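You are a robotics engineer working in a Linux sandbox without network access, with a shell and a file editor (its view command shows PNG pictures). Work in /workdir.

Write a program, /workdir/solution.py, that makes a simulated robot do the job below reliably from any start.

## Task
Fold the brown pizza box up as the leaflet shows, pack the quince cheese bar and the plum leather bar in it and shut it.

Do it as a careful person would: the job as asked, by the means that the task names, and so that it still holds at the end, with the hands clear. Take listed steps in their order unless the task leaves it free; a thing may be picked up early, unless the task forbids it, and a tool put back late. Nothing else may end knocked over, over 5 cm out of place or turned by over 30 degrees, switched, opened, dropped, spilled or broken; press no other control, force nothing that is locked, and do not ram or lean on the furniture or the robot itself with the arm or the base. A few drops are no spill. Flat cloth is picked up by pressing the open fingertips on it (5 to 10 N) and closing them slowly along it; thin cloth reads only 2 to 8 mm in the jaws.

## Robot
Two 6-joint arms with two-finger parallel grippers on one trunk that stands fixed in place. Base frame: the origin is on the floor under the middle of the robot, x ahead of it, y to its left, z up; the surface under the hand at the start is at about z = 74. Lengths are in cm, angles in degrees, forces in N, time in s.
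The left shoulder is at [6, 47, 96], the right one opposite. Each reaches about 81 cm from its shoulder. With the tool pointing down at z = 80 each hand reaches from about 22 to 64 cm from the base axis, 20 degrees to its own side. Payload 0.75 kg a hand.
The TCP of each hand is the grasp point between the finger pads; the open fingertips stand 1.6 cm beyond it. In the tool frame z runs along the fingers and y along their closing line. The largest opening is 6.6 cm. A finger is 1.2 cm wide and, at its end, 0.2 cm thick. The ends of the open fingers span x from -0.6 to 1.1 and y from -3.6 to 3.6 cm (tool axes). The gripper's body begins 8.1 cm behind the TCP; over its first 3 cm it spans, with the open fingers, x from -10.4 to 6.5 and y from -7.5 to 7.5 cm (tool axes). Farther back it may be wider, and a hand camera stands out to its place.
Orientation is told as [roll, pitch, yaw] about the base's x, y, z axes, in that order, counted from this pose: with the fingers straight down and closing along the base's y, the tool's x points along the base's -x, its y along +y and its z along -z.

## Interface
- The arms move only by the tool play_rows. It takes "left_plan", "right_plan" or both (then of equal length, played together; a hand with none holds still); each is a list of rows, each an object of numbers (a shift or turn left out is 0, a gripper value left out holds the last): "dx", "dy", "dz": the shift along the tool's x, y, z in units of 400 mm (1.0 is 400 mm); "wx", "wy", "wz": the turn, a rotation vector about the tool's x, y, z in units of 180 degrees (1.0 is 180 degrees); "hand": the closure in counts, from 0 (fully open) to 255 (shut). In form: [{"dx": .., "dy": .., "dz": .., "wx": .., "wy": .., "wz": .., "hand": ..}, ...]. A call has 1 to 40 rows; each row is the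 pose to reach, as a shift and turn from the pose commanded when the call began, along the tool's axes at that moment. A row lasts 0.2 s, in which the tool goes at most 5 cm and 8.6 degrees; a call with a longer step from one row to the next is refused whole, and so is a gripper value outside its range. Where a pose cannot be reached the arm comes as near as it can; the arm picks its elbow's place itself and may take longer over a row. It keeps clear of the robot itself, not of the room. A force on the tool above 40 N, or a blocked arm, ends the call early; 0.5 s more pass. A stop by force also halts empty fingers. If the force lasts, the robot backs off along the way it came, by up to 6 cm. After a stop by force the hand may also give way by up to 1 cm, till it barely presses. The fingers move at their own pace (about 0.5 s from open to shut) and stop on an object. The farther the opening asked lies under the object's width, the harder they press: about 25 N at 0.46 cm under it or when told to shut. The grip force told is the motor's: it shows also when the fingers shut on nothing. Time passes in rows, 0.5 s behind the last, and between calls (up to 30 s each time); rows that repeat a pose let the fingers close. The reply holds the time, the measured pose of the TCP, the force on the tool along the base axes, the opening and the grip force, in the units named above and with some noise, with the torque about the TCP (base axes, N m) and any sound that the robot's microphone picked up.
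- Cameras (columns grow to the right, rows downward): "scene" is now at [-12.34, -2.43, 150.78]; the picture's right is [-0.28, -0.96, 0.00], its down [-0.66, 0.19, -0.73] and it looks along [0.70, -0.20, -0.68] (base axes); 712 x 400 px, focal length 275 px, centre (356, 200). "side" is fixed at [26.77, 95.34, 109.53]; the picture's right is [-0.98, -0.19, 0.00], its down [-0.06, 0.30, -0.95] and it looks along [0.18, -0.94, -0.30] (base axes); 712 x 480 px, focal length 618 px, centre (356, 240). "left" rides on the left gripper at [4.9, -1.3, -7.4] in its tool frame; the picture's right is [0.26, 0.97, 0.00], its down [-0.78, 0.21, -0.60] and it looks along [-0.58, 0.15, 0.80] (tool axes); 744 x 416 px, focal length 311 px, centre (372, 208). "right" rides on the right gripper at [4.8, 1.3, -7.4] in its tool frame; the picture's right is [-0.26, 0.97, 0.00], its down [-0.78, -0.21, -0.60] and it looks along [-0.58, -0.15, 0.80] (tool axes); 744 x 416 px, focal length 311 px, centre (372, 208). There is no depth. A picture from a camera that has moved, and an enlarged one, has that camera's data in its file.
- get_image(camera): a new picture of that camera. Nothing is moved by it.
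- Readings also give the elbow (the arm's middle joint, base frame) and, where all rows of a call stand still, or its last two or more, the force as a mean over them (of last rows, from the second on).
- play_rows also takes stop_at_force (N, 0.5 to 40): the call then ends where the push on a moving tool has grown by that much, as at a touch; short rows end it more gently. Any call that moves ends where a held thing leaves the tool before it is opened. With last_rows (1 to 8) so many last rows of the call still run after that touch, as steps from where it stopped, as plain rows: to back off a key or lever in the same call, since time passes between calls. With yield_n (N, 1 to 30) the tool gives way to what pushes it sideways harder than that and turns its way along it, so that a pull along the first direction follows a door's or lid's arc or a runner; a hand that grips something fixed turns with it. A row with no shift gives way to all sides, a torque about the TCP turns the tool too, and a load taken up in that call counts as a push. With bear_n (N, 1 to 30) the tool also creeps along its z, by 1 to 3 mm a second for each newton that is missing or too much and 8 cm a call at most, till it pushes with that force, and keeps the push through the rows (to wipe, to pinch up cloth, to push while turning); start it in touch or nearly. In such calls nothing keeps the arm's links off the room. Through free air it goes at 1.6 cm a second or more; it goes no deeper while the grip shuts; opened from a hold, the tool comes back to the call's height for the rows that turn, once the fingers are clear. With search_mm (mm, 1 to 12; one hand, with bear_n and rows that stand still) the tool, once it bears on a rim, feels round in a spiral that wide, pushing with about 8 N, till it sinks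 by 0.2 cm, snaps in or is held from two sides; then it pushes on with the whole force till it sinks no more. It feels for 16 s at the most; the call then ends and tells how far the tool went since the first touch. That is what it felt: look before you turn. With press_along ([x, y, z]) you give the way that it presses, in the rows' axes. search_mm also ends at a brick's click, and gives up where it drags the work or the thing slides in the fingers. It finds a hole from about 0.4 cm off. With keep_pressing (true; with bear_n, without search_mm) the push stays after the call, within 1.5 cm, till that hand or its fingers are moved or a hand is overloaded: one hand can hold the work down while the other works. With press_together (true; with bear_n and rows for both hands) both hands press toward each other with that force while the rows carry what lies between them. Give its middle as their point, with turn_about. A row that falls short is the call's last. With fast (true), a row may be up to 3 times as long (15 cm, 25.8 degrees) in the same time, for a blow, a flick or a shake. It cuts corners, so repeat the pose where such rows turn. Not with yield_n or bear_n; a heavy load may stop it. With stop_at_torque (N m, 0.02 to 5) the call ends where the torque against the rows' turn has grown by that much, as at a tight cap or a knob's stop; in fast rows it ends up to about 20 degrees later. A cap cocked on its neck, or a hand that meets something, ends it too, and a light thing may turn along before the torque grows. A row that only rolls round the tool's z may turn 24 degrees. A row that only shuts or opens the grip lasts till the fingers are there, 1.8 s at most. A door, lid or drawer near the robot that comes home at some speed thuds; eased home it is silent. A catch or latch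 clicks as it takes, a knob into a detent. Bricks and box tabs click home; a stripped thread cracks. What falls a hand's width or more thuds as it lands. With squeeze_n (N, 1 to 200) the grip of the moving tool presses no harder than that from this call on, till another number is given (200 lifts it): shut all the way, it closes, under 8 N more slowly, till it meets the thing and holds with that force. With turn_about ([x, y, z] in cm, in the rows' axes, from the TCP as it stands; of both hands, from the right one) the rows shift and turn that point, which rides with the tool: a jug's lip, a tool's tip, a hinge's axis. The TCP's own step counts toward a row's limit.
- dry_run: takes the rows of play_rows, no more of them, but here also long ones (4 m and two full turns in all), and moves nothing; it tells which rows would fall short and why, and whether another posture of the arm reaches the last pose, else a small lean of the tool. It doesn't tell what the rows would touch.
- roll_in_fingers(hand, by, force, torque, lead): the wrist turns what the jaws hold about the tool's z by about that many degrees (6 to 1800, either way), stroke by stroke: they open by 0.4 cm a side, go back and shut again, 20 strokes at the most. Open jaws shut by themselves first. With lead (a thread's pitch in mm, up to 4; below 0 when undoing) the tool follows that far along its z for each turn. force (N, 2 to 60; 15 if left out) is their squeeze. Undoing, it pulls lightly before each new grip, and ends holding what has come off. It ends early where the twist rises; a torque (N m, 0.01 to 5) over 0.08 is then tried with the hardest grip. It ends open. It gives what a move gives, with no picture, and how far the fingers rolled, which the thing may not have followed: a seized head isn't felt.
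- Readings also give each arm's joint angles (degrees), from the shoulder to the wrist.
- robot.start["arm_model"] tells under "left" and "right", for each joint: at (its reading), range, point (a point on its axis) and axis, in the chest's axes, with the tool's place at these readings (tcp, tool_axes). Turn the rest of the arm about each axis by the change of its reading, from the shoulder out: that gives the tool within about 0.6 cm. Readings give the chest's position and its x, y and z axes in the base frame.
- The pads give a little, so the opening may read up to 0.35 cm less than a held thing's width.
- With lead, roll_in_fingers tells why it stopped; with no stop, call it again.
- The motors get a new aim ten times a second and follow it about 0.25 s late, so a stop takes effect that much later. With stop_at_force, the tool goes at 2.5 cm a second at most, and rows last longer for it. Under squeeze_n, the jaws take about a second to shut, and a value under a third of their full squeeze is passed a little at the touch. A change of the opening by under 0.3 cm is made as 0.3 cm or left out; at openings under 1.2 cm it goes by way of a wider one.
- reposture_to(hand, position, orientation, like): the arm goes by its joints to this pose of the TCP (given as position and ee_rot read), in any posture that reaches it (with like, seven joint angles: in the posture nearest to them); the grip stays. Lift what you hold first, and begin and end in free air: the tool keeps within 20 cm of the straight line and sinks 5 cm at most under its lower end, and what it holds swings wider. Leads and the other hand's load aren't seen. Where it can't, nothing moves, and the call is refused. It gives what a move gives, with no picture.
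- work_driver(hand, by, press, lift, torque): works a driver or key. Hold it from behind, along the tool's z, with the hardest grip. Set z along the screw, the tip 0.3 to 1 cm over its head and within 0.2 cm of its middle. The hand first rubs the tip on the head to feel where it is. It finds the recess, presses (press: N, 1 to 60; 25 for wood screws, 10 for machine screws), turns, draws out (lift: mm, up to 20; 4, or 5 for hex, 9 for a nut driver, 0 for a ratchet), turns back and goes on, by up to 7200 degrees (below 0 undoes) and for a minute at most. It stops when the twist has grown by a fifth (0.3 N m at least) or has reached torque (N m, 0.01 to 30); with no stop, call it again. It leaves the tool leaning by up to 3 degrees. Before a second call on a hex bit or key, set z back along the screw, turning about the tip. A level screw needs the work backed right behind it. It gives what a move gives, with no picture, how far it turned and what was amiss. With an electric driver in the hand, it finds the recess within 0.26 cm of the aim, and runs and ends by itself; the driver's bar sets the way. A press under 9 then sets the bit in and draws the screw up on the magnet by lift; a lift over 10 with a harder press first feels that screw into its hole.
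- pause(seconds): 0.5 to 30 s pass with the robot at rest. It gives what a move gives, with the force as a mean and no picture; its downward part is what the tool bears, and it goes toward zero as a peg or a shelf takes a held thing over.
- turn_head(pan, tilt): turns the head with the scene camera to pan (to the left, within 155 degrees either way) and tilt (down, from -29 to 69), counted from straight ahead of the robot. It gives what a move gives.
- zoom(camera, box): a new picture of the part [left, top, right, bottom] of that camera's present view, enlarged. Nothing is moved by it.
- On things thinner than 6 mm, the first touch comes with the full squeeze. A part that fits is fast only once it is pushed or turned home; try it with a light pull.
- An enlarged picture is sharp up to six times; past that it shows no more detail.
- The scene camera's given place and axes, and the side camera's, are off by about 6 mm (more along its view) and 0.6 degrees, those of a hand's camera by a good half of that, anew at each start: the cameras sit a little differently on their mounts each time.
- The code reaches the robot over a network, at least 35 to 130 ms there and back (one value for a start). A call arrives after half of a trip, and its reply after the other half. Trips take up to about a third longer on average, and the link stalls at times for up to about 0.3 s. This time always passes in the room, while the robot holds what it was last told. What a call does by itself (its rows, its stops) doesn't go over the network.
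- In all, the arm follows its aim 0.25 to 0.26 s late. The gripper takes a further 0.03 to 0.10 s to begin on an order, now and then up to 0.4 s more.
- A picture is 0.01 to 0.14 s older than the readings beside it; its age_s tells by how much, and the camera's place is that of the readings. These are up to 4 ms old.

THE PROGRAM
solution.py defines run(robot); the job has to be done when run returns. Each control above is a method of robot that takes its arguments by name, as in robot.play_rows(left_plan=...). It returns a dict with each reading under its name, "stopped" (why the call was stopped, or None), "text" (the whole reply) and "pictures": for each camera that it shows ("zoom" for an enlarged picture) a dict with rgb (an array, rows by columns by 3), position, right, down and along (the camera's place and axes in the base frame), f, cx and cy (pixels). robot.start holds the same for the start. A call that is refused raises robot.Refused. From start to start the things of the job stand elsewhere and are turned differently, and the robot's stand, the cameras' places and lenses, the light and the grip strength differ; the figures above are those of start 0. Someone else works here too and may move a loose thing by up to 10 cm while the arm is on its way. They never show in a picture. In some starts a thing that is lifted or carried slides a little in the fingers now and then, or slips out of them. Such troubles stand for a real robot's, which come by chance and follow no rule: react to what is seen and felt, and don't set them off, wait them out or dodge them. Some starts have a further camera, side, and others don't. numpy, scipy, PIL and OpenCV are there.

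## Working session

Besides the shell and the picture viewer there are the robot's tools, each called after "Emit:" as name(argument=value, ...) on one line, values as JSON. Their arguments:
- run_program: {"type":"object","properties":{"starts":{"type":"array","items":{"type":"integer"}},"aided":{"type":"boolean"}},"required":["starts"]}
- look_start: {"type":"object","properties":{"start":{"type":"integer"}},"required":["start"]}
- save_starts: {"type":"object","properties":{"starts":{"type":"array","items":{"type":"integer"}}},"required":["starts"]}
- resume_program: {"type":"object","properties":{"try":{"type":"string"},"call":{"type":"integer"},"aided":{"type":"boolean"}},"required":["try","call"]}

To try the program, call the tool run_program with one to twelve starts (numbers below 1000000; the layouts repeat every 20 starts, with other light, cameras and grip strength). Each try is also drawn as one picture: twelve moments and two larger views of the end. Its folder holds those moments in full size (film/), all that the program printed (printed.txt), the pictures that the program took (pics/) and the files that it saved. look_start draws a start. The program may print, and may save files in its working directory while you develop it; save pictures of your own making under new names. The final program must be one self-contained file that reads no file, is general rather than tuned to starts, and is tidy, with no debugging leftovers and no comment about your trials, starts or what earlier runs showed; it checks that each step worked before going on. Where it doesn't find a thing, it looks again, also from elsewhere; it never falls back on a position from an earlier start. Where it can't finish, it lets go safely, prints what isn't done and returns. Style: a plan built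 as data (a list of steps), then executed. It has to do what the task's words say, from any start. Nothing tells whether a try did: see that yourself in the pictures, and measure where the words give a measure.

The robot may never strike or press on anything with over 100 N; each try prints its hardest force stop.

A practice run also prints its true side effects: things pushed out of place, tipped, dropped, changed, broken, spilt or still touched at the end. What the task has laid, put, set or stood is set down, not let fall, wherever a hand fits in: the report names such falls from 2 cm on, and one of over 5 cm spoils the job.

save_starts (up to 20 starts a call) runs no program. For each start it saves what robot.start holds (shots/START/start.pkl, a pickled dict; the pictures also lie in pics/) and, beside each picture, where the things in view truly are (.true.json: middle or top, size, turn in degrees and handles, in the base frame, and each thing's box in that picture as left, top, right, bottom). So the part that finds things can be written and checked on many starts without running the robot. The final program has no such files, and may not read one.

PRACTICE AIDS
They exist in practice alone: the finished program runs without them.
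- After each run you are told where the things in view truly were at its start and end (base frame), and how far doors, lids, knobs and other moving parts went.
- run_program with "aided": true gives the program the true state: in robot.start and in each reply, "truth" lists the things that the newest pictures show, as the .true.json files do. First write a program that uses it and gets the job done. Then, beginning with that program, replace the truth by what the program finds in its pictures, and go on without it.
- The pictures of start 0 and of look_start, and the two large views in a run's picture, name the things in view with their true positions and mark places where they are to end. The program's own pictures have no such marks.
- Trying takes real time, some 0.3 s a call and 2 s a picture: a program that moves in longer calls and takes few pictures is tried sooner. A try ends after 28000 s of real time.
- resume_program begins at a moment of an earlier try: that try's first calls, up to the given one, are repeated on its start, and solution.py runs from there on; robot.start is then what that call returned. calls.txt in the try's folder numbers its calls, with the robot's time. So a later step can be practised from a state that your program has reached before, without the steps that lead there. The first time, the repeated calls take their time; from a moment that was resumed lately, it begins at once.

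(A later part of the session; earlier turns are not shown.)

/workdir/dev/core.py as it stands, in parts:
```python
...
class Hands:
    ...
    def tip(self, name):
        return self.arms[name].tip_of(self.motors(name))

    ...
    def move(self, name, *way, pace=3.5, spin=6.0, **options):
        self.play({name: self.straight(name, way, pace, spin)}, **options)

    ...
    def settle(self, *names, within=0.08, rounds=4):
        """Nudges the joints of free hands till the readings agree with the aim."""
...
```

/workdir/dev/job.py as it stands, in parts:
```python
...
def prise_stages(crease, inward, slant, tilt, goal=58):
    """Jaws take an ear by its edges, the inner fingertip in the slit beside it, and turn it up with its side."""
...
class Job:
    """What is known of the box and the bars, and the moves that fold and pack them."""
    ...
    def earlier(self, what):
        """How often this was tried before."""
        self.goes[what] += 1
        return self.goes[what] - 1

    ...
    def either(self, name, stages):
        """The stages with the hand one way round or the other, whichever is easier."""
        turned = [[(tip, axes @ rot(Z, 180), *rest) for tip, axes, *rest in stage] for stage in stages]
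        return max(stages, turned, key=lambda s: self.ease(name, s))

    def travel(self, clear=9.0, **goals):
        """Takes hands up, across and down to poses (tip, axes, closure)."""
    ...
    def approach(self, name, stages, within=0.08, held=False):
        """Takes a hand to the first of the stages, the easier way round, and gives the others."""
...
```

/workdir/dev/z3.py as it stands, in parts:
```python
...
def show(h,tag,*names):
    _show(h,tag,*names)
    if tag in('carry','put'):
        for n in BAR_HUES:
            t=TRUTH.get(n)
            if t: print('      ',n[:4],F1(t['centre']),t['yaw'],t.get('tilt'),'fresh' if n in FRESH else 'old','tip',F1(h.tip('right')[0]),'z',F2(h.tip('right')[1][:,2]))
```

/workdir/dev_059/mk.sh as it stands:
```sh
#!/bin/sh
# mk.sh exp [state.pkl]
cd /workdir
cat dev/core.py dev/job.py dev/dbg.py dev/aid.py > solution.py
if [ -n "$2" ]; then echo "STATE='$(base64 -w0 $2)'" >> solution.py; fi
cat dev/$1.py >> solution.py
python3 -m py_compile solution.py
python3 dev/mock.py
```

```bash
cd /workdir; sed -n 578,1100p dev/job.py
```

```text
    def fold_ears(self, end):
        """One go at both ears of an end: the first turns them in, the next lays them flat against their sides."""
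        h, name = self.hands, "left" if end > 0 else "right"
        self.bring("ears")
        self.steady(OTHER[name])
        for sign in (-1, 1):
            part = SIDES[sign] + ENDS[end]
            start = self.angles[part]
            if start < 55:
                self.expect({part: 77})
                pinch, fold, leave = self.approach(name, twist_stages(self.at(sign * SIDE_AT, end * EAR_AT, 4.3), Z * sign * end, self.way(0, end), max(start, -12)), 0.2)
                h.move(name, *pinch, pace=2, squeeze_n=25)
                h.move(name, *fold)
                show(h, "twisted", name)
                h.move(name, *leave, spin=7.5)
            elif start < EAR_DONE:
                self.expect({part: 93})
                push, shut, leave = self.approach(name, clamp_stages(self.at(sign * SIDE_AT, end * EAR_AT, 3.8), self.way(0, -end), self.way(-sign, 0)), 0.15)
                h.move(name, *push, pace=1.0, squeeze_n=15)
                h.move(name, *shut)
                show(h, "clamped", name)
                h.move(name, *leave, pace=1.2)
        self.lift(OTHER[name])

    # ------------------------------------------------------------ the front wall
    def lift_inner_wall(self):
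        """Bends the inner wall's end off the table, so that a fingertip gets under it later."""
        self.bring("walls")
        first, goal = (-2.6, -3.4, -1.8)[self.earlier("inner wall") % 3], 60 - 1.4 * max(0, self.angles["inner wall"])
        self.expect({"inner wall": 14})
        self.stroke("right", stroke_stages(self.at(0, -END_AT - WALL - TOP), self.way(0, 1), 0, INNER, 0, goal, 0.3, 45, 13, first), 9)

    def roll_way(self):
        """Jaws that roll the front wall over: one fingertip pushes the inner wall round, the other backs the front wall."""
        upright = tool(-Z, self.way(0, 1))

        def pose(tip, tilt, width, push=(0, 0)):
            axes = rot(self.way(1, 0), tilt) @ upright
            lever, force = axes[:, 1] * width / 2, self.way(0, *push)
            return self.at(0, tip[0] - END_AT, tip[1] + CARD / 2) - lever, axes, closure(width), np.r_[force, np.cross(lever, force) / 100]

        def heading(angle):
            return vec(-cosd(angle), sind(angle))

        way = [pose(vec(-13.5, 0.3), 48, 0), pose(vec(-11.2, 0.4), 48, 0)]
        for t in np.arange(0.2, len(ROLL) - 0.99, 0.2):
            wall, top, inner, along, tilt, gap, forward, down = (np.interp(t, np.arange(len(ROLL)), column) for column in ROLL.T)
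            slope = wall + top + inner
            tip = WALL * heading(wall) + TOP * heading(wall + top) + along * heading(slope) + CARD / 2 * heading(slope - 90)
            span = (tip[0] + CARD / 2 + gap) / cosd(tilt)
            way.append(pose(tip, tilt, np.clip(span, 0, JAWS * np.clip(t - 2, 0, 1)), (forward, -down)))
        if self.angles["front wall"] > 25:
            way[:32] = [pose(vec(v, 8.4), 48, JAWS) for v in np.linspace(-9.0, 3.6, 14)] + [pose(vec(2.8, 7.6), 38, 4.4), way[31]]
        return way[:1], way[1:-15], way[-15:]

    def rock_wall(self, home):
        """Pinches the rolled wall and rocks the jaws: one way they lift the tabs over the base, the other way they drag them into the slots."""
        h = self.hands
        h.move("right", *[self.on_front(width, -4, up=-0.7) for width in (2.4, 1.8, 1.2, 0, 0, 0)], pace=0.5)
        show(h, "pinched", "right")
        for force in (10, 14, 20):
            h.move("right", *[self.on_front(0, lean_out, up=-0.7) for lean_out in (8, 8, 3)], spin=2)
            for lean_out in (-3, -9):
                if not home():
                    h.move("right", *[self.on_front(0, lean_out, force * (h.opening("right") < 1.15), up=-0.7)] * 2, spin=2)
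                    show(h, f"rock {lean_out}", "right")
            if home():
                break
        h.move("right", self.on_front(0, 0, 4 * home(), up=-0.7), spin=2)

    def press_ridge(self):
        """The right hand slides the box to where both hands fit and keeps the rolled wall shut; the left fingertips press on its top."""
        self.pose = np.r_[RIDGE_AT, self.pose[1:]]
        h, (middle, upright, *_) = self.hands, self.on_front(up=-0.5)
        slanted = tool(self.way(0.33, -0.21, -1), self.way(1, 0))

        def leaning(width):
            return middle, rot(self.way(0, 1), 14) @ upright, closure(width)

        def pose(force, back=0.0, aside=0.0):
            return self.at(-6.6, 0.55 - END_AT + aside, 6.5 - force / 60) - slanted[:, 2] * back, slanted, SHUT, bearing(force)

        h.move("right", self.on_front(up=-0.5), *[self.on_front(1.8, up=-0.5)] * 3, leaning(1.8), *[leaning(0.95)] * 4, pace=1)
        show(h, "beside", "right")
        away, above, press = self.either("left", [[pose(0, 3, 14)], [pose(0, 3), pose(0, 1.3)], [pose(force) for force in range(0, 41, 4)]])
        self.travel(left=away[0])
        h.move("left", *above, pace=2)
        h.settle("left")
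        with suppress(Failed):
            for step in press:
                if h.force("left") < 33:
                    h.move("left", step, step, pace=0.5)
                    show(h, "ridge", "left", "right")
        h.move("left", press[0], *above[::-1], *away, pace=2)
        self.park("left")
        h.move("right", *[leaning(1.8)] * 3, self.on_front(1.8, up=-0.7), pace=1)
        show(h, "pressed", "right")

    def fold_front(self):
        """Rolls the front wall over the ears; it is locked once both tabs are heard to click."""
        h, clicks = self.hands, self.hands.clicks

        def home():
            return h.clicks - clicks >= 2

        self.bring("ears")
        self.hold(15, left=self.pad("left", 0, 2))
        rise, tuck = self.approach("right", self.roll_way(), 0.15)
        self.expect({"front wall": 50, "wall top": 40, "inner wall": 30})
        h.move("right", *rise, pace=1.2, spin=3, squeeze_n=200)
        show(h, "risen", "right")
        self.lift("left")
        self.park("left")
        h.move("right", *tuck, pace=1.2, spin=3)
        show(h, "tucked", "right")
        try:
            self.rock_wall(home)
            if not home():
                self.press_ridge()
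            if not home():
                self.rock_wall(home)
        finally:
            self.locked = home()
            if self.locked:
                self.expect({"front wall": 90, "wall top": 80, "inner wall": 101})
        self.leave_front()

    # ------------------------------------------------------------ the back wall and the lid's rim
    def raise_back(self):
        """Lifts the lid by its flap till the back wall stands, and lays it back, where it stays a little off the table."""
        h = self.hands

        def pose(slope, back=0.0, width=0.0):
            along = self.way(0, cosd(max(slope, 35)), sind(max(slope, 35)))
            tip = self.at(0, END_AT + 22.1 * cosd(slope), 22.1 * sind(slope) + CARD / 2) + along * (2.3 + back)
            return tip, tool(-along, np.cross(self.way(1, 0), along)), closure(width)

        self.bring("walls")
        self.take_front()
        h.move("right", *[self.on_front(pitch=max(0.0, 12 - 0.55 * self.angles["back wall"]))] * 2, spin=4)
        self.expect({"back wall": 10, "lid": 0, "lid flap": 8})
        take, up, down, leave = self.approach("left", [
            [pose(13, 8, JAWS)], [pose(13, 0, JAWS)] + [pose(13)] * 5, [pose(slope) for slope in range(16, 95, 4)],
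            [pose(slope) for slope in range(90, 1, -4)], [pose(14)] + [pose(14, 0, 4)] * 4 + [pose(14, 7, 4)]], 0.3, held=True)
        h.move("left", *take, squeeze_n=8)
        show(h, "on flap", "left")
        h.move("right", self.on_front(), self.on_front(force=8), spin=4)
        if not 0.15 < h.opening("left") < 0.6:
            raise Failed("the flap is not between the fingers")
        h.move("left", *up, pace=2)
        show(h, "back up", "left")
        self.raised = h.opening("left") > 0.15
        h.move("left", *down, pace=2)
        h.move("left", *leave)
        self.leave_front()

    def fold_rim(self, sign):
        """Folds a wing (sign 1 or -1) or the flap (0): a finger goes under it, the other hand holds the lid, the finger goes round."""
        h, part = self.hands, SIDES[sign] + "lid wing" if sign else "lid flap"
        self.bring("near wing" if sign < 0 else "lid")
        crease, out = (self.at(7.7 * sign, 26.4, CARD / 2), self.way(sign, 0)) if sign else (self.at(0, 30.65, CARD / 2), self.way(0, 1))
        axes = lean(self.pose[2] - 90, 45, -90 * sign if sign else 180)

        def pose(angle, force=0.0, back=0.0, up=0.0, width=0.0):
            lever, radius = self.way(0, 1, -1) * width * 0.354, np.interp(angle, (10, 60), (4.3 if sign else 3.4, 3.6))
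            push = force * (Z * cosd(angle + 9) - out * sind(angle + 9))
            # The box pivots under the holding hand as the near wing is pushed, so the fingertip moves on toward the wing's middle.
            back -= np.interp(angle, (45, 85), (0, 1.3)) * (sign < 0)
            tip = crease + radius * (out * cosd(angle) + Z * sind(angle)) + self.way(0, back, up)
            return tip - lever, axes, closure(width), np.r_[push, np.cross(lever, push) / 100]

        wide, goal = JAWS * abs(sign), min(172, (167 if sign else 138) + 5 * (self.angles[part] > 45))
        self.take_front()
        h.move("right", self.on_front(pitch=max(0.0, (14 - self.angles["back wall"]) * 0.55)), spin=2)
        self.expect({part: 92 if sign else 74})
        self.travel(clear=12, left=pose(15, back=6, width=wide))
        h.settle("left", within=0.15, rounds=2)
        h.move("left", pose(15, width=wide), pace=1.5, squeeze_n=8)
        show(h, "under", "left")
        h.move("right", self.on_front(), spin=2)
        self.leave_front()
        pin = [(self.at(-1.3 * sign, END_AT + 13 * cosd(slope), 0.5 + 13 * sind(slope)), lean(self.pose[2] + 90, 28), closure(5))
               for slope in (25, 12, 0)]
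        self.travel(clear=12, right=pin[0])
        h.move("right", *pin[1:], pin[2] + (bearing(18),), pace=0.8)
        h.move("left", *[pose(a, 2.5, width=wide) for a in range(17, 81, 7)],
               *[pose(a, 3.0, width=wide * max(0, (104 - a) / 24)) for a in range(80, 129, 6)])
        show(h, "at 128", "left", "right")
        with suppress(Failed):
            h.settle("left", within=0.4, rounds=2)
            h.move("left", *[pose(a, 3.0 + max(0, a - 150) / 6) for a in np.r_[128:goal:6, goal, goal]])
            if h.force("left") < 18:
                h.settle("left", within=0.5, rounds=1)
        show(h, "over", "left")
        h.arms["left"].trim = np.zeros(6)
        # The finger leaves a wing before it is upright, lest a finger that has slipped past its edge open it again.
        last, off = (104, [(0.5, 2.5), (7, 8)]) if sign else (60, [(5, 2), (7, 8)])
        h.move("left", *[pose(a, (a - 60) / 30) for a in np.r_[goal:last - 1:-12]], *[pose(last, 0, *step) for step in off])
        h.move("right", *pin[::-1], pace=1.5)

    # ------------------------------------------------------------ the bars
    def carry_way(self, source, target, clear, wanted=15):
        """The first of the right hand's ways to take a bar from one place to another that is easy enough, else the easiest; and its ease."""
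        on_card, best = drawn(panel_outlines(self.pose, self.angles)), (None, -999)
        cants, tilts = ((0, 12, -12), (0, 12, 24, 36)) if clear < WALL else ((0,), (0, 12, 24))
        for cant, tilt, a, b in product(cants, tilts, (0, 180), (0, 180)):
            ends = [np.r_[place[:2], place[2] + turned, CARD * on_map(on_card, place[None])[0]] for place, turned in ((source, a), (target, b))]
            way = self.either("right", carry_stages(*ends, tilt, cant, clear))
            best = max(best, (way, self.ease("right", way)), key=lambda choice: choice[1])
            if best[1] > wanted:
                break
        return best

    def holds_bar(self):
        return abs(self.hands.opening("right") - BAR_WIDE) < 0.4

    def carry(self, name, target, clear):
        """Takes a bar to a place; from above it, the hand's camera first checks that it is still where it was seen."""
        h, wanted = self.hands, 15 + 6 * self.earlier((name, "grip"))
        for _ in range(3):
            (above, *_), _ = self.carry_way(self.bar(name), target, clear, wanted)
            self.travel(right=above[1])
            h.settle("right", within=0.15)
            place, score = search_bar(h.picture("right"), name, self.bar(name), 11, 0.2)
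            note_bar(self, name, place, score)
            if score < 0.4 or (clear > WALL and self.beyond_walls(np.r_[place[:2], TABLE]) < 6):
                raise Failed(f"the {name} is not where it was")
            if np.linalg.norm((place - self.bar(name))[:2]) < 1.2 and abs(wrap(2 * (place - self.bar(name))[2])) < 20:
                break
            self.bars[name] = place
        self.take_along(name, self.carry_way(self.bar(name), target, clear, wanted)[0])

    def take_along(self, name, stages):
        """Grips a bar and carries it; if the arm is stopped on the way, the bar is put back."""
        h, (above, take, lift, across, lower, leave) = self.hands, stages
        self.set_down.discard(name)
        self.confirm()
        h.move("right", above[1], *take, pace=1.2, squeeze_n=6)
        self.goes[name, "grip"] = 0
        for leg, pace in ((lift, 2.5), (across, 2.0), (lower, 1.0)):
            show(h, "carry", "right")
            if not self.holds_bar():
                raise Failed(f"the {name} is not between the fingers")
            try:
                h.move("right", *leg, pace=pace)
            except Failed:
                if self.holds_bar() and leg is not lower:
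                    h.move("right", *lift[::-1], take[-1], pace=1.5)
                raise
        show(h, "put", "right")
        h.move("right", *leave, pace=1.5, jolts=1)
        self.set_down.add(name)

    def room_needed(self):
        """How far each cell of the map is from where the box will lie or slide."""
        poses = [self.pose + (STATIONS["walls"][0] - self.pose) * t for t in np.linspace(0, 1, 9)]
        swept = drawn([outline for pose in poses for outline in panel_outlines(pose, self.angles)])
        return np.minimum(distance_to(swept) - 3, distance_to(drawn([WORK_AREA] if self.locked else [WORK_AREA, ROLL_LANE])))

    def in_the_way(self):
        free = self.room_needed()
        return [name for name in BAR_HUES if free[drawn([oblong(self.bar(name), BAR_LONG, BAR_WIDE)])].min() <= 0]

    def is_clear(self):
        self.find_bars()
        return not self.in_the_way()

    def within_reach(self, place):
        return self.carry_way(place, STATIONS["lid"][0] + (2.8, 0, 90), OVER_WALL)[1] > 6

    def easiest(self, ways):
        return max(ways, key=lambda way: min(12, self.ease("right", way)))

    def slide(self, stages):
        h, (above, press, pull, leave) = self.hands, stages
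        self.travel(clear=12, right=above[0])
        h.settle("right")
        h.move("right", *press, pace=0.4)
        h.move("right", *pull, *leave, pace=0.8)

    def nudge(self, name, others):
        """Slides a bar that the jaws cannot take, under the fingertips, to where they can."""
        source = self.bar(name)
        free = (distance_to(drawn(others + panel_outlines(self.pose, self.angles))) > 1) & (distance_to(~self.table) > 1)
        toward = unit(np.r_[HANDY - source[:2], 0])
        for far, aside in product((6, 10, 14), (0, -35, 35, -70, 70)):
            slide = rot(Z, aside) @ toward * far
            if on_map(free, oblong(source + slide, BAR_LONG, BAR_WIDE)).all() and self.carry_way(source + slide, source + slide, OVER_BAR)[1] > 12:
                ways = [nudge_stages(source, BAR_HIGH + 0.3, slide, lean(azimuth, tilt)) for tilt in (15, 30, 45) for azimuth in range(0, 360, 20)]
                return self.slide(self.easiest(ways))
        raise Failed(f"the {name} is out of reach")

    def set_aside(self, name):
        """Moves a bar to the nearest free place on the table from which it can be packed."""
        source, others = self.bar(name), [oblong(self.bar(other), BAR_LONG, BAR_WIDE) for other in BAR_HUES if other != name]
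        if self.carry_way(source, source, OVER_BAR)[1] < 6:
            return self.nudge(name, others)
        free = (self.room_needed() > 0.5) & (distance_to(~self.table) > 2.5) & (distance_to(drawn(others)) > 3) & (self.room > 5)
        places = [vec(*place) for place in product(range(30, 64, 2), range(-45, -8), (0, 90))]
        places = [place for place in places if on_map(free, np.r_[oblong(place, BAR_LONG, BAR_WIDE), oblong(place, 3, BAR_WIDE)]).all()]
        for place in sorted(places, key=lambda place: np.linalg.norm(place[:2] - source[:2]) + 0.3 * np.linalg.norm(place[:2] - (35, -35)))[:120:3]:
            if self.carry_way(place, place, OVER_BAR)[1] > 15 and self.within_reach(place) and self.carry_way(source, place, OVER_BAR)[1] > 5:
                return self.carry(name, place, OVER_BAR)
        raise Failed(f"there is no free place for the {name}")

    def clear_away(self):
        self.set_aside(max(self.in_the_way(), key=lambda name: self.bar(name)[0]))

    def seat(self, name):
        return np.r_[self.at(SEATS[name], 0.3)[:2], self.pose[2] + 90]

    def beyond_walls(self, points):
        """How far points are outside the walls; less than 0 inside."""
        return np.abs(self.in_box(points)[..., :2]).max(-1) - SIDE_AT

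    def fingers_fit(self, tip, axes):
        """Whether the open fingers at this pose are clear of the walls."""
        points = tip + FINGERS @ axes.T
        gaps = self.beyond_walls(points[points[:, 2] < TABLE + WALL + 0.6])
        return (gaps > 0.9).all() or (gaps < -0.6).all()

    def examine(self, name):
        """Measures how a bar lies in, on or beside the box, with the head and from three sides with the right hand's camera."""
        middle = np.r_[self.bar(name)[:2], TABLE + 3]
        self.park()
        views = [self.zoom(middle[None], 14)]
        poses = [(middle + axes @ vec(3.8, 0.8, -11.3), axes, OPEN) for axes in (lean(45, 8, roll) for roll in range(0, 360, 20))]
        poses = sorted((pose for pose in poses if self.ease("right", [[pose]]) > 8), key=lambda pose: self.hands.arms["right"].motors_at(*pose[:2])[5])
        for pose in poses[::len(poses) // 3 + 1]:
            self.travel(clear=12, right=pose)
            views.append(self.hands.picture("right"))
        place, misfit = fit_bar(views, name, middle)
        note_lie(self, name, views, middle, place, misfit)
        if misfit > 0.3:
            raise Failed(f"the {name} does not look as it should")
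        return place

    def recover(self, name, place):
        """Takes a fallen bar to its seat; where the jaws cannot grip it, the fingertips slide it away from the wall instead."""
        (middle, axes), source, (pitch, roll) = bar_frame(place), place[:4] - (0, 0, 0, BAR_HIGH / 2), place[4:]
        seat, inside = self.seat(name), self.beyond_walls(middle) < 0
        crowded = inside and self.has_company(name) and place[3] < 3.2
        ways = [self.either("right", carry_stages(source, np.r_[seat + (0, 0, turned), CARD], tilt, 0, OVER_WALL + 3, min(pitch, tilt + 15)))
                for tilt in sorted((0, 12, 24), key=lambda tilt: abs(tilt - pitch)) for turned in (0, 180)]
        ways = [way for way in ways if self.fingers_fit(*way[1][0][:2]) and self.ease("right", way) > 0]
        if ways and abs(roll) < 25 and not crowded:
            way = self.easiest(ways)
            self.travel(clear=12, right=way[0][1])
            self.hands.settle("right", within=0.15)
            self.take_along(name, way)
        else:
            toward = (self.at(SEATS[name] * crowded, 0) - middle) * (1, 1, 0)
            slide = unit(toward) * (np.clip(np.linalg.norm(toward), 1.8, 3) if inside else -6)
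            high = place[3] + 1 / (2 * np.abs(axes[2]) / BAR_SIZE).max()
            self.slide(self.either("right", nudge_stages(middle, high, slide, lean(place[2] + 90, 0))))

    def pack(self):
        """One go at the bar that was last found astray."""
        name = self.astray
        if self.fallen is not None:
            return self.recover(name, self.fallen)
        self.bring("lid")
        if self.within_reach(self.bar(name)):
            self.carry(name, self.seat(name), OVER_WALL)
        else:
            self.set_aside(name)

    def has_company(self, name):
        return bool(self.inside - {name})

    def in_berth(self, name, place):
        """The first bar also has to leave room for the second."""
        corners = self.in_box(bar_corners(place))
        return ((BERTH[0] < corners) & (corners < BERTH[1])).all() and (self.has_company(name) or corners[:, 0].min() > -0.6)

    def packed(self, name):
        """A bar in or near the box is looked at closely, unless it was set down and is seen on its seat."""
        self.find_bars()
        self.astray, self.fallen, place = name, None, self.bar(name)
        off = place - self.seat(name)
        seated = name in self.set_down and np.linalg.norm(off[:2]) < 1.4 and abs(wrap(2 * off[2])) < 24
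        if not (seated and self.in_berth(name, np.r_[place, CARD + BAR_HIGH / 2, 0, 0])):
            if self.beyond_walls(np.r_[place[:2], TABLE]) > 7.5:
                return False
            self.fallen = self.examine(name)
            if not self.in_berth(name, self.fallen):
                return False
        self.inside.add(name)
        return True

    # ------------------------------------------------------------ the lid
    def on_lid(self, wall, lid, far):
        """The left fingertips' pose against the lid's outer face, far from its crease."""
        tip = self.at(0, END_AT, CARD / 2) + WALL * self.heading(wall) + far * self.heading(wall + lid) + 0.5 * self.heading(wall + lid - 90)
        return tip, lean(self.pose[2] - 90, 45, 180), SHUT

    def on_flap(self, lid, flap, back=0.0):
        """The right fingertips' pose against the flap's outer face."""
        tip = self.at(0, END_AT, CARD / 2 + WALL) + 16.17 * self.heading(90 + lid) + 2.8 * self.heading(90 + lid + flap)
        return tip + 0.3 * self.heading(lid + flap) + self.way(0, -back, back / 3), lean(self.pose[2] + 90, 50), SHUT

    def heading(self, angle):
        return self.way(0, cosd(angle), sind(angle))

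    def behind_lid(self, wall, lid, far):
        tip, axes, _ = self.on_lid(wall, lid, far)
        self.travel(clear=13, left=(tip + self.way(0, 6), axes, SHUT))

    def before_front(self, gap):
        """The right fingertips' pose before the front wall, where they keep the box from sliding."""
        return self.at(0, -END_AT - gap, 3), lean(self.pose[2] + 90, 50), SHUT

    def draw_back(self):
        self.hands.move("right", (self.at(0, -16, 9), lean(self.pose[2] + 90, 30), SHUT))

    def tip_flat_lid(self):
        """With the box held by its front wall, the left fingertips push the lid upright and then over the box."""
        h = self.hands
        self.bring("lid")
        self.take_front()
        h.move("right", self.on_front(force=6))
        wall, lid = np.clip(self.angles["back wall"] - 5, 5, 45), max(0.0, self.angles["lid"])
        self.expect({"back wall": 50, "lid": 0})
        self.behind_lid(wall, lid, 14)
        h.move("left", *[self.on_lid(a, lid, 14) for a in np.arange(wall, 90, 4)], *[self.on_lid(90, lid + a, 14) for a in (0, 4, 8, 12)], pace=1.5)
        show(h, "up", "left")
        self.leave_front(4.6)
        self.draw_back()
        h.move("right", self.before_front(3), self.before_front(0.5), pace=1.5)
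        h.move("left", *[self.on_lid(90, a, 14 - a / 30) for a in np.r_[lid + 16:64:4, 64]], pace=1.5)
        self.draw_back()

    def tip_bent_lid(self):
        """A lid that was bent before is pushed at its crease, so that its wings clear the ears."""
        h, lid = self.hands, self.angles["lid"]
        self.travel(right=self.before_front(3))
        h.move("right", self.before_front(0.5), pace=1.0)
        self.expect({"back wall": 50, "lid": lid})
        self.behind_lid(40, lid, 1.5)
        h.move("left", *[self.on_lid(a, lid, 1.5) for a in range(40, 91, 5)], pace=1.0)
        show(h, "up", "left")
        h.move("left", *[self.on_lid(90, *place) for place in np.linspace((lid, 1.5), (64, 11.9), 12)])
        self.draw_back()

    def press_lid(self):
        """The left fingertips press the lid down, and feel whether it goes all the way."""
        h = self.hands
        h.move("left", *[self.on_lid(90, lid, 11.9) for lid in (*range(78, 95, 2), 94, 94)])
        show(h, "shut", "left")
        self.home = (h.tip("left")[0] - h.goal("left")[0])[2] < 1.3
        h.move("left", *[self.on_lid(90, lid, 11.9) for lid in (90, 87, 84, 80, 64, 64, 64)], pace=1.0)

    def tuck_flap(self, goal):
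        """The right fingertips push the flap in while the left ones lower the lid; tells whether it stays down."""
        h = self.hands
        self.expect({"back wall": 90, "lid": 64})
        self.travel(right=self.on_flap(64, 30, 4))
        show(h, "low", "left", "right")
        view = self.zoom_on_box()
        note_look(self, view)
        self.pose = fit_box(view, self.pose, self.angles, (12, 6, 3, 3), ("back wall", "lid", "lid flap"))[0]
        note_seen(self, self.angles, 0)
        if Evidence(view).misfit(self.pose, self.angles) > 0.25:
            raise Failed("the lid has not come over the box")
        h.play({"left": h.straight("left", [self.on_lid(90, 64, 11.9)]), "right": h.straight("right", [self.on_flap(64, 30, 1)])})
        h.settle("left", "right", within=0.15, rounds=2)
        h.move("right", *[self.on_flap(64, flap) for flap in np.linspace(32, goal, 11)], pace=1.0)
        show(h, "pushed", "left", "right")
        lids = range(66, 77, 2)
        h.play({"left": h.straight("left", [self.on_lid(90, lid, 11.9) for lid in lids]),
                "right": h.straight("right", [self.on_flap(lid, goal) for lid in lids])})
        show(h, "in", "left", "right")
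        h.move("right", self.on_flap(76, goal, 8), pace=1.0)
        self.press_lid()
        self.angles = Evidence(self.zoom_on_box()).scan(self.pose, self.angles, {"lid": range(58, 95, 4)}, 0)
        show(h, f"lid {self.angles['lid']}", "left")
        return self.angles["lid"] > 80

    def lid_down(self):
        return min(self.angles["back wall"], self.angles["lid"]) >= 85

    def shut_lid(self):
        if self.lid_down():
            self.travel(clear=13, left=self.on_lid(90, 64, 11.9))
            self.hands.settle("left", within=0.15, rounds=2)
            return self.press_lid()
        (self.tip_flat_lid if self.angles["lid"] < 25 else self.tip_bent_lid)()
        if any(self.tuck_flap(goal) for goal in (112, 117, 122)):
            self.expect({"lid flap": 90})


# ---------------------------------------------------------------- the plan
Step = namedtuple("Step", "what act done goes")
SIDE_DONE, EAR_DONE = {"far side": 87.5, "near side": 82}, 87


def folded(least, *parts):
    return lambda job: all(job.angles[part] >= least for part in parts)


CLEAR = Step("move the bars out of the way", Job.clear_away, Job.is_clear, 6)
PLAN = [
    Step("find the flat box", Job.find_box, lambda job: job.room is not None, 2),
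    Step("measure the arms against it", Job.calibrate, lambda job: job.calibrated, 3),
    CLEAR,
    Step("fold the far side up", lambda job: job.fold_side(1), lambda job: job.stands("far side"), 16),
    Step("fold the near side up", lambda job: job.fold_side(-1), lambda job: job.stands("near side"), 16),
    Step("turn the back ears in", lambda job: job.fold_ears(1), folded(EAR_DONE, "far back ear", "near back ear"), 4),
    Step("lift the end of the inner wall", Job.lift_inner_wall, folded(8, "inner wall"), 7),
    CLEAR,
    Step("turn the front ears in", lambda job: job.fold_ears(-1), folded(EAR_DONE, "far front ear", "near front ear"), 4),
    Step("roll the front wall over the ears and lock its tabs", Job.fold_front, lambda job: job.locked, 4),
    Step("fold the back wall up", Job.raise_back, lambda job: job.raised, 3),
    CLEAR,
    Step("fold the near wing", lambda job: job.fold_rim(-1), folded(84, "near lid wing"), 6),
    Step("fold the far wing", lambda job: job.fold_rim(1), folded(84, "far lid wing"), 6),
    Step("fold the flap", lambda job: job.fold_rim(0), folded(55, "lid flap"), 4),
    Step("pack the " + QUINCE, Job.pack, lambda job: job.packed(QUINCE), 7),
    Step("pack the " + PLUM + " beside it", Job.pack, lambda job: job.packed(PLUM) and job.packed(QUINCE), 9),
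    Step("shut the lid", Job.shut_lid, lambda job: job.home and job.lid_down(), 4),
]
```

```bash
cd /workdir; ls runs | tail -5; cat dev/mk.sh; cat dev/z4.py; f=$(ls -d runs/114*); ls $f; tail -40 $f/out.txt | cut -c1-260; sed -n 1100,1200p dev/job.py
```

```text
112_start154
112_start157
112_start159
113_start79
114_start153
#!/bin/sh
# mk.sh extra ["try:call try:call ..."] [python line]
cd /workdir
cat dev/core.py dev/see.py dev/job.py dev/dbg.py dev/$1.py > solution.py
if [ -n "$2" ]; then echo "STATES={}" >> solution.py
for s in $2; do d=runs/${s%:*}; n=${s#*:}; t=$(grep -m1 "^== \[$n\]" $d/out.txt | sed 's/.* t=\([0-9]*\).*/\1/')
echo "STATES[$t]='$(base64 -w0 $d/state_$n.pkl)'" >> solution.py; done; fi
if [ -n "$3" ]; then echo "$3" >> solution.py; fi
python3 -m py_compile solution.py

_mark=mark
def mark(job,step):
    _mark(job,step)
    if step.what.startswith('fold the far side') and (job.angles['far side']>12 or job.goes['left','prise']>=6): print('STOP'); raise SystemExit
calls.txt
film
film.png
log.pkl
out.txt
pics
printed.txt
solution.py
state_0.pkl
state_145.pkl
state_178.pkl
state_5.pkl
state_58.pkl
state_71.pkl
state_84.pkl
  bar q 32.2,-21.6,-84.0 0.81 true 32.2,-21.5,-85.0
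  bar p 55.4,-30.0,-78.0 0.81 true 55.5,-29.9,-76.0
  [57] look 46.1,1.9,-2.8 err -0.0,-0.0,-0.0 mis 0.000 
  bar q 32.2,-21.6,-84.0 0.81 true 32.2,-21.5,-85.0
  bar p 55.4,-30.0,-78.0 0.81 true 55.5,-29.9,-76.0
== [58] move the bars out of the way t=61 |  @46.0,1.3 -4 t0
  bar p 55.6,-30.4,-75.0 0.79 true 55.5,-29.9,-76.0
  [64] carry r:e -0.2,-0.0,-0.4 F 1,0,7 o4.6 |  @46.0,1.3 -4 t0
  [65] carry r:e -0.1,-0.0,-0.4 F 1,-0,-9 o4.6 |  @46.0,1.3 -4 t0
  [66] carry r:e -0.2,0.0,-0.4 F -16,-5,0 o4.6 |  @46.0,1.3 -4 t0
  [67] put r:e -0.0,-0.0,-0.2 F -1,0,7 o4.6 |  @46.0,1.3 -4 t0
  [70] look 46.1,1.9,-2.8 err 0.0,0.0,-0.0 mis 0.000 
  bar q 32.2,-21.6,-84.0 0.81 true 32.2,-21.5,-85.0
  bar p 55.8,-30.0,-90.0 0.82 true 56.0,-30.0,-89.0
== [71] move the bars out of the way t=84 |  @46.0,1.3 -4 t0
  bar q 32.2,-21.0,-84.0 0.83 true 32.2,-21.5,-85.0
  [77] carry r:e -0.2,0.1,-0.2 F 0,2,4 o4.58 |  @46.0,1.3 -4 t0
  [78] carry r:e -0.3,-0.0,-0.1 F 1,-0,-10 o4.58 |  @46.0,1.3 -4 t0
  [79] carry r:e -0.0,0.3,0.0 F 9,1,-6 o4.58 |  @46.0,1.3 -4 t0
  [80] put r:e 0.0,0.2,0.0 F 3,1,4 o4.58 |  @46.0,1.3 -4 t0
  [83] look 46.1,1.9,-2.8 err -0.0,-0.0,0.0 mis 0.000 
  bar q 34.2,-43.6,3.0 0.81 true 34.1,-44.0,-0.0
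  bar p 55.8,-30.0,-90.0 0.82 true 56.0,-30.0,-89.0
== [84] fold the far side up t=106 |  @46.0,1.3 -4 t0
  [91] dragged l:e 0.2,0.2,0.1 F 10,-1,1 o6.53 r:e -0.2,-0.1,0.1 F 10,4,2 o6.55 |  @35.1,1.6 1 t0
  [95] look 35.2,2.0,1.9 err 0.0,0.0,-0.0 mis 0.000 
  [96] look 35.2,2.0,1.9 err 0.0,0.0,-0.0 mis 0.000 
  [101] dragged l:e -0.3,0.0,0.0 F 10,-1,0 o6.55 r:e -0.3,-0.1,0.1 F 10,5,1 o6.55 |  @32.9,1.6 2 t0
  [105] look 32.9,2.0,2.8 err 0.0,0.0,-0.0 mis 0.000 
  [119] bite l:e 0.1,0.1,0.0 F 2,-2,12 o4.83 |  @32.7,1.5 2 t0
  [129] bite l:e 0.0,0.2,-0.0 F -2,1,12 o4.84 |  @32.7,1.5 3 t0
  [140] bite l:e -0.2,0.2,0.0 F -5,3,13 o4.88 |  @32.6,1.5 3 t0
  [145] look 32.7,1.9,4.1 err 0.0,0.0,-0.1 mis 0.000 FaS=-0
== [145] fold the far side up t=193 |  @32.6,1.5 3 t0
  [160] bite l:e 0.0,0.2,0.0 F -3,1,12 o4.88 |  @32.5,1.5 4 t0
  [171] bite l:e -0.2,0.0,-0.1 F -1,-0,11 o5.16 |  @32.4,1.4 4 t0
  [173] fold l:e -0.2,-0.2,-0.0 F -5,6,6 o5.14 | FaS=26 @32.4,1.4 4 t0
  [178] look 32.5,1.7,4.9 err 0.0,0.0,-0.0 mis 0.000 FaS=25
== [178] fold the far side up t=249 | FaS=25 @32.4,1.3 4 t0
STOP

def carry_out(job, step):
    """Repeats a step, with a look after each go, till it is seen to be done; tells whether it is."""
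    for go in range(step.goes + 1):
        try:
            if job.calibrated and (go or job.unsure):
                job.park()
                job.look()
            if step.done(job):
                return True
            if go < step.goes:
                mark(job, step)
                step.act(job)
        except (Failed, ValueError, job.hands.robot.Refused) as trouble:
            print(f"Could not {step.what} at this go: {trouble}")
            job.back_off()
    return False


def run(robot):
    job = Job(robot)
    for k, step in enumerate(PLAN):
        if not carry_out(job, step):
            print("Not done: " + "; ".join(later.what for later in PLAN[k:] if later is not CLEAR))
            return
    print("The box is folded, packed and shut.")
```

```bash
cd /workdir; cat dev/dbg.py | head -120; cat dev/z3.py; cat dev/plain.py
```

```text
import pickle, base64, sys
np.set_printoptions(precision=2, suppress=True, linewidth=200)
F0=lambda a:','.join(f'{x:.0f}' for x in a)
F1=lambda a:','.join(f'{x:.1f}' for x in a)
F2=lambda a:','.join(f'{x:.2f}' for x in a)
import builtins
def print(*a,**k):
    if MOCK: return builtins.print(*a,**k)
    with open('out.txt','a') as f: builtins.print(*a,file=f,**k)
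    if str(a[0]).startswith(('Could','Not done','ALL','The box','STOP')): builtins.print(f'[{NCALL[0]}]',' '.join(map(str,a))[:130])
TRUTH={}; NCALL=[0]; MOCK=False; LOG=[]; FRESH=set()
def _nm(n): return n.replace('brown pizza box ','').replace('left ','near ').replace('right ','far ')
def _truth(r):
    if 'truth' in r: TRUTH.update({_nm(t['name']):t for t in r['truth']}); FRESH.clear(); FRESH.update(_nm(t['name']) for t in r['truth'])
_call=Hands.call
def call(s,control,**k):
    r=_call(s,control,**k); NCALL[0]+=1; _truth(r)
    extra=[l for l in r['text'].split('\n') if l.strip() and not l.startswith(('stop','time_s','left_','right_','chest','head','left joints','right joints'))]
    if control in('play_rows','pause','reposture_to') and (extra or r['stopped']): print(f'  [{NCALL[0]}] TEXT',str(r['stopped'])[:50 if 'left the' in str(r['stopped']) else 100],*[e[:200] for e in extra])
    if control=='play_rows' and r['stopped'] and 'left the' not in r['stopped']: show(s,'at stop',*[n for n in PARK if n+'_plan' in k])
    return r
Hands.call=call
AB=lambda n:''.join(w[0] for w in n.split()).upper().replace('FS','FaS')
def angles():
    b=TRUTH.get('brown pizza box')
    return '| '+' '.join(f"{AB(n)}={t['now']:.0f}" for n,t in sorted(TRUTH.items()) if abs(t.get('now',0))>2.5)+(f" @{F1(b['centre'][:2])} {b['yaw']:.0f} t{b['tilt']}" if b else '')
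def show(h,tag,*names):
    s=f'  [{NCALL[0]}] {tag}'
    for n in names: s+=f" {n[0]}:e {F1(h.tip(n)[0]-h.goal(n)[0])} F {F0(h.reply[n+'_ft_force'])} o{h.reply[n+'_opening']}"
    print(s,angles())
def true_pose():
    M={'brown pizza box':(0,0),'back wall':(0,11.57),'front wall':(0,-11.57),'inner wall':(0,-18.02),'near back ear':(-11.05,11.26),'near front ear':(-11.05,-11.26),'far back ear':(11.05,11.26),'far front ear':(11.05,-11.26),'near side':(-11.06,0),'far side':(11.06,0),'lid':(0,22.63),'wall top':(0,-14.81),'near lid wing':(-9.95,22.98),'far lid wing':(9.95,22.98)}
    T=TRUTH; n=[k for k in M if k in FRESH and T[k]['centre'][2]<74.25]; b=T['brown pizza box']
    if len(n)<3:
        if 'lid' in FRESH and T['lid']['centre'][2]<80: d=np.subtract(T['lid']['centre'],b['centre']); return vec(*b['centre'][:2],np.degrees(np.arctan2(-d[0],d[1])))
        return vec(*b['centre'][:2],b['yaw'])
    a=np.array([complex(*M[k]) for k in n]); b=np.array([complex(*T[k]['centre'][:2]) for k in n])
    r=((b-b.mean())*(a-a.mean()).conj()).sum(); r/=abs(r); c=b.mean()-r*a.mean()
    return vec(c.real,c.imag,np.degrees(np.angle(r)))
def to_mine(job,p):
    a,b=job.gauge
    return vec(*(b[:2]+rot(Z,b[2]-a[2])[:2,:2]@(vec(*p[:2])-a[:2])),p[2]+b[2]-a[2])
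def strip(o):
    if isinstance(o,dict) and not isinstance(o,Counter): return {k:(np.zeros(v.shape[:2]+(0,)) if k=='rgb' else strip(v)) for k,v in o.items()}
    if isinstance(o,(list,tuple)): return type(o)(strip(v) for v in o)
    return o
def log(kind,job,**more):
    LOG.append(strip(dict(kind=kind,n=NCALL[0],pose=job.pose,angles=dict(job.angles),unsure=set(job.unsure),truth=(to_mine(job,true_pose()),{p:TRUTH[p]['now'] for p in PANELS if p in TRUTH and 'now' in TRUTH[p]},set(FRESH)) if TRUTH and hasattr(job,'gauge') else None,**more)))
    if not MOCK: pickle.dump(LOG,open('log.pkl','wb'))
def mark(job,step):
    print(f'== [{NCALL[0]}] {step.what} t={job.hands.reply["time_s"]:.0f}',angles())
    st=dict(arms={n:strip(vars(a)) for n,a in job.hands.arms.items()},job=strip({k:v for k,v in vars(job).items() if k!='hands'}),n=NCALL[0],step=K[0])
    for k in('table','room'):
        if st['job'][k] is not None: st['job'][k]=st['job'][k].astype(np.float16 if k=='room' else bool)
    import zlib
    if not MOCK: open(f'state_{NCALL[0]}.pkl','wb').write(zlib.compress(pickle.dumps(st)))
    if step.what.startswith(STOP): print('STOP'); raise SystemExit
def note(job,name):
    if NOTES and not MOCK: log('hand',job,view=job.hands.picture(name),name=name)
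def note_look(job,view): log('look',job,view=view)
def note_seen(job,ang,misfit):
    s=' '.join(f"{AB(p)}={ang[p]:.0f}"+(f"({TRUTH[p]['now']:.0f})" if p in TRUTH and abs(TRUTH[p].get('now',0)-ang[p])>2.5 else '') for p in PANELS if p in job.unsure or (abs(TRUTH.get(p,{}).get('now',ang[p])-ang[p])>2.5))
    print(f'  [{NCALL[0]}] look',F1(job.pose),'err',F1(job.pose-to_mine(job,true_pose())) if TRUTH else '',f'mis {misfit:.3f}',s)
def note_confirm(job,view,here,stayed,there,moved):
    log('confirm',job,view=view)
    if apart(here,job.pose)>.4 or apart(there,job.pose)>.6 or stayed<60: print(f'  [{NCALL[0]}] confirm',F1(here-job.pose),stayed,F1(there-job.pose),moved)
def note_sight(job,name,x,count,spread): print('   ',name[0],count,F1(x[:6]),F2(np.sqrt(np.diag(spread))))
def note_fit(job,sights,mounts,misses):
    if TRUTH: job.gauge=(true_pose(),job.pose)
    print('  cal',len(sights),'pose',job.pose,true_pose() if TRUTH else '','rms',np.sqrt((misses**2).mean(0)),*[F1(a.offset) for a in job.hands.arms.values()]); log('cal',job,sights=sights,mounts=mounts)
def note_bar(job,name,place,score):
    t=TRUTH.get(name); print('  bar',name[0],F1(place),f'{score:.2f}','true',F1(to_mine(job,(*t['centre'][:2],(t['yaw'])%180-90))) if t and hasattr(job,'gauge') else '')
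K=[-1]
_co=carry_out
def carry_out(job,step): K[0]+=1; return _co(job,step)
STOP=('-',); NOTES=False
_run=run
def run(robot):
    global Job,PLAN
    _truth(robot.start)
    try:
        if 'STATES' not in globals(): return _run(robot)
        STATE=STATES[min(STATES,key=lambda t:abs(t-robot.start['time_s']))]
        import zlib
        st=pickle.loads(zlib.decompress(base64.b64decode(STATE))); robot.start.setdefault('pictures',{}).update({n:st['arms'][n]['mount'] for n in PARK}); job=Job(robot); vars(job).update(st['job']); NCALL[0]=st['n']
        if job.room is not None: job.room=job.room.astype(np.float32)
        for n,a in job.hands.arms.items(): vars(a).update(st['arms'][n])
        if "last_seen" not in st["job"]: job.last_seen=dict(job.angles)
        st['step']=globals().get('STEP',st['step']); K[0]=st['step']-1
        for step in PLAN[st['step']:]:
            if not carry_out(job,step): print('Not done',step.what); return
        print('ALL DONE',angles())
    except SystemExit: pass
def note_lie(job,name,views,middle,place,misfit):
    t=TRUTH.get(name); tr=None
    if t and hasattr(job,'gauge'): p=to_mine(job,(*t['centre'][:2],t['yaw']+90)); tr=np.r_[p,t['centre'][2]-74,t.get('tilt',0)]
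    builtins.print(f'[{NCALL[0]}] lie',name[:4],len(views),F1(place),f'{misfit:.3f}','true',F1(tr) if tr is not None else '')
    if not MOCK: pickle.dump(dict(name=name,views=views,middle=middle,true=tr,pose=job.pose),open(f'lie_{NCALL[0]}.pkl','wb'))

_show=show
def show(h,tag,*names):
    _show(h,tag,*names)
    if tag in('carry','put'):
        for n in BAR_HUES:
            t=TRUTH.get(n)
            if t: print('      ',n[:4],F1(t['centre']),t['yaw'],t.get('tilt'),'fresh' if n in FRESH else 'old','tip',F1(h.tip('right')[0]),'z',F2(h.tip('right')[1][:,2]))
```

```bash
cd /workdir; cat > dev/z5.py <<'EOF'

def prise(self, name, crease, inward, slant):
    h = self.hands
    for tilt, off in [(-3.3,0),(0.2,0),(-4.2,0),(-1.5,0.3),(-1.5,-0.3),(-2.4,0.3),(-2.4,-0.3),(-3.3,0),(1.1,0),(-3.3,0.3),(-3.3,-0.3)]:
        above,*rest = self.either(name, prise_stages(crease+inward*off, inward, slant, tilt))
        press, bite, fold, leave = rest
        if not self.earlier('x'): self.travel(**{name: above[0]})
        else: h.move(name, above[0])
        h.settle(name, within=0.08)
        h.move(name, *press, pace=0.3)
        ax=h.tip(name)[1]; t0=np.degrees(np.arcsin(ax[2,1]*np.sign(ax[:,1]@inward))); z0=h.tip(name)[0][2]
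        h.move(name, *bite, squeeze_n=20)
        ax=h.tip(name)[1]; t1=np.degrees(np.arcsin(ax[2,1]*np.sign(ax[:,1]@inward)))
        show(h, f"bite tilt {tilt} off {off} read {t0:.1f} {t1:.1f} z {z0:.2f} {h.tip(name)[0][2]:.2f}", name)
        h.move(name, press[1], press[1], press[0])
    raise SystemExit
Job.prise=prise
EOF
sh dev/mk.sh z5 "114_start153:145"
```

```text
(no output)
```

Emit:
resume_program(try="114_start153", call=145, aided=true)

```text
start 153: the program ran to its end; ended at 296 s after 81 calls; force stops 0; side effects: sweets box is still touched; picture: runs/115_start153/film.png
truly, at the start (base frame, cm): brown pizza box middle [46.0, 1.3, 74.1], turned -4.0 degrees; quince cheese bar middle [31.7, -21.9, 74.8], turned 4.0 degrees; brown pizza box inside top [46.0, 1.5, 74.3], turned -4.0 degrees; plum leather bar middle [54.9, -30.7, 74.8], turned 13.0 degrees; brown pizza box left side middle [35.0, 2.0, 74.1], turned to -0.0 degrees (shut 90.0, open 0.0); brown pizza box inner wall middle [44.8, -16.7, 74.1], turned to -0.0 degrees (shut 90.0, open 0.0); brown pizza box left back ear middle [35.7, 13.2, 74.1], turned to 0.0 degrees (shut 90.0, open 0.0); brown pizza box left front ear middle [34.2, -9.2, 74.1], turned to -0.0 degrees (shut 90.0, open 0.0); brown pizza box wall top middle [45.0, -13.5, 74.1], turned to -0.0 degrees (shut 90.0, open 0.0); brown pizza box front wall middle [45.3, -10.3, 74.1], turned to -0.0 degrees (shut 90.0, open 0.0); brown pizza box back wall middle [46.7, 12.8, 74.1], turned to -0.0 degrees (shut 90.0, open 0.0); brown pizza box left lid wing middle [37.5, 24.9, 74.1], turned to 0.0 degrees (shut 90.0, open 0.0); brown pizza box right front ear middle [56.3, -10.7, 74.1], turned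 to -0.0 degrees (shut 90.0, open 0.0); brown pizza box lid middle [47.5, 23.9, 74.1], turned to 0.0 degrees (shut 90.0, open 0.0); brown pizza box right side middle [57.0, 0.6, 74.1], turned to -0.0 degrees (shut 90.0, open 0.0); brown pizza box right back ear middle [57.8, 11.8, 74.1], turned to 0.0 degrees (shut 90.0, open 0.0)
truly, at the end (base frame, cm): brown pizza box middle [32.7, 1.2, 74.1], turned 3.0 degrees; quince cheese bar middle [33.2, -44.4, 74.8], turned -91.0 degrees; brown pizza box inside top [32.7, 1.3, 74.3], turned 3.0 degrees; plum leather bar middle [55.4, -30.8, 74.8], turned 0.0 degrees; brown pizza box right back ear middle [43.2, 12.9, 74.2], turned to 0.1 degrees (shut 90.0, open 0.0); brown pizza box front wall middle [33.2, -10.4, 74.2], turned to 0.0 degrees (shut 90.0, open 0.0); brown pizza box right side middle [43.7, 1.7, 74.2], turned to 0.0 degrees (shut 90.0, open 0.0); brown pizza box right front ear middle [44.2, -9.6, 74.2], turned to 0.0 degrees (shut 90.0, open 0.0); brown pizza box wall top middle [33.4, -13.6, 74.2], turned to 0.1 degrees (shut 90.0, open 0.0); brown pizza box back wall middle [32.1, 12.7, 74.1], turned to 0.0 degrees (shut 90.0, open 0.0); brown pizza box right lid wing middle [41.6, 24.6, 74.2], turned to 0.0 degrees (shut 90.0, open 0.0); brown pizza box inner wall middle [33.5, -16.8, 74.2], turned to -0.0 degrees (shut 90.0, open 0.0); brown pizza box left side middle [21.6, 0.7, 74.2], turned to 0.0 degrees (shut 90.0, open 0.0); brown pizza box left front ear middle [22.2, -10.6, 74.2], turned to 0.0 degrees (shut 90.0, open 0.0); brown pizza box lid middle [31.6, 23.8, 74.1], turned to -0.0 degrees (shut 90.0, open 0.0); brown pizza box left back ear middle [21.1, 11.9, 74.2], turned to 0.1 degrees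 (shut 90.0, open 0.0)
truly, parts that move: brown pizza box left side turns from 90 (shut) to 0 (open) degrees: -0 at the start, -0 to -0 on the way, 0 at the end; brown pizza box inner wall turns from 90 (shut) to 0 (open) degrees: -0 at the start, -0 to -0 on the way, -0 at the end; brown pizza box left back ear turns from 90 (shut) to 0 (open) degrees: 0 at the start, 0 to 0.1 on the way, 0.1 at the end; brown pizza box left front ear turns from 90 (shut) to 0 (open) degrees: -0 at the start, -0 to -0 on the way, 0 at the end; brown pizza box wall top turns from 90 (shut) to 0 (open) degrees: -0 at the start, -0 to 0.1 on the way, 0.1 at the end; brown pizza box front wall turns from 90 (shut) to 0 (open) degrees: -0 at the start, -0 to 0.1 on the way, 0 at the end; brown pizza box back wall turns from 90 (shut) to 0 (open) degrees: -0 at the start, -0 to 0.1 on the way, 0 at the end; brown pizza box left lid wing turns from 90 (shut) to 0 (open) degrees: 0 at the start, 0 to 0 on the way, 0 at the end
```

```bash
cd /workdir; cat runs/115_start153/out.txt | cut -c1-220
```

```text
== [145] fold the far side up t=193 |  @32.6,1.5 3 t0
  [157] bite tilt -3.3 off 0 read 2.9 2.8 z 74.21 74.22 l:e 0.1,0.3,-0.1 F 6,-5,8 o4.83 |  @32.5,1.5 4 t0
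  [165] bite tilt 0.2 off 0 read -0.3 -0.3 z 74.37 74.31 l:e -0.4,-0.1,0.0 F -6,3,14 o4.6 |  @32.5,1.5 4 t0
  [170] bite tilt -4.2 off 0 read 3.5 3.5 z 74.27 74.18 l:e 0.2,0.3,-0.1 F -1,-0,11 o4.67 |  @32.5,1.4 4 t0
  [175] bite tilt -1.5 off 0.3 read 1.4 1.1 z 74.26 74.10 l:e 0.1,0.4,-0.2 F 5,-4,13 o5.16 |  @32.4,1.4 4 t0
  [182] bite tilt -1.5 off -0.3 read 1.2 1.2 z 74.13 74.11 l:e -0.2,0.1,-0.2 F 4,-4,11 o5.14 |  @32.6,1.4 3 t0
  [190] bite tilt -2.4 off 0.3 read 2.3 2.4 z 74.16 74.18 l:e 0.0,0.1,-0.1 F 6,-5,13 o4.92 |  @32.3,1.3 5 t0
  [198] bite tilt -2.4 off -0.3 read 2.0 1.8 z 74.17 74.15 l:e 0.0,0.3,-0.1 F 5,-4,11 o5.14 |  @32.7,1.2 3 t0
  [206] bite tilt -3.3 off 0 read 2.8 2.6 z 74.21 74.17 l:e 0.1,0.4,-0.1 F -1,-0,12 o5.16 |  @32.6,1.2 3 t0
  [214] bite tilt 1.1 off 0 read -1.2 -0.5 z 74.41 74.34 l:e -0.7,-0.1,0.1 F -3,0,18 o4.74 |  @32.6,1.2 3 t0
  [220] bite tilt -3.3 off 0.3 read 2.5 2.7 z 74.21 74.20 l:e 0.2,0.4,-0.1 F 2,-2,11 o5.16 |  @32.5,1.2 4 t0
  [225] bite tilt -3.3 off -0.3 read 2.5 2.3 z 74.19 74.15 l:e 0.2,0.2,-0.1 F 0,-0,9 o5.14 |  @32.7,1.2 2 t0
```

```bash
cd /workdir; python3 - <<'EOF'
import sys; sys.path.insert(0,'/workdir/dev'); from ed import E
E('job').rep('''            tilt = (-1.5, -2.4, -0.7)[self.earlier((name, "prise")) % 3]
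            press, bite, fold, leave = self.approach(name, prise_stages(crease, inward, slant, tilt))
''','''            tilt, shift = BITES[self.earlier((name, "prise")) % len(BITES)]
            press, bite, fold, leave = self.approach(name, prise_stages(crease + inward * shift, inward, slant, tilt))
''')
E('job').rep('''PARK = {"left"''','''# Tilts and shifts with which the jaws feel in turn for the edges of a flat ear.
BITES = ((-1.5, 0), (-2.4, 0), (-0.7, 0), (-1.5, -0.3), (-2.4, -0.3), (-1.5, 0.3), (-3.3, 0), (-0.7, -0.3))
PARK = {"left"''')
EOF
grep -n "BITES" dev/job.py; python3 dev/final.py; cp solution.py tmp/final_d.py; wc solution.py; grep -n "show(\|note_\|mark(\|open(\|pickle\|truth" solution.py
```

```text
20:BITES = ((-1.5, 0), (-2.4, 0), (-0.7, 0), (-1.5, -0.3), (-2.4, -0.3), (-1.5, 0.3), (-3.3, 0), (-0.7, -0.3))
512:            tilt, shift = BITES[self.earlier((name, "prise")) % len(BITES)]
unused global _
undefined set() 1975 lines
  1975  13142 103764 solution.py
```

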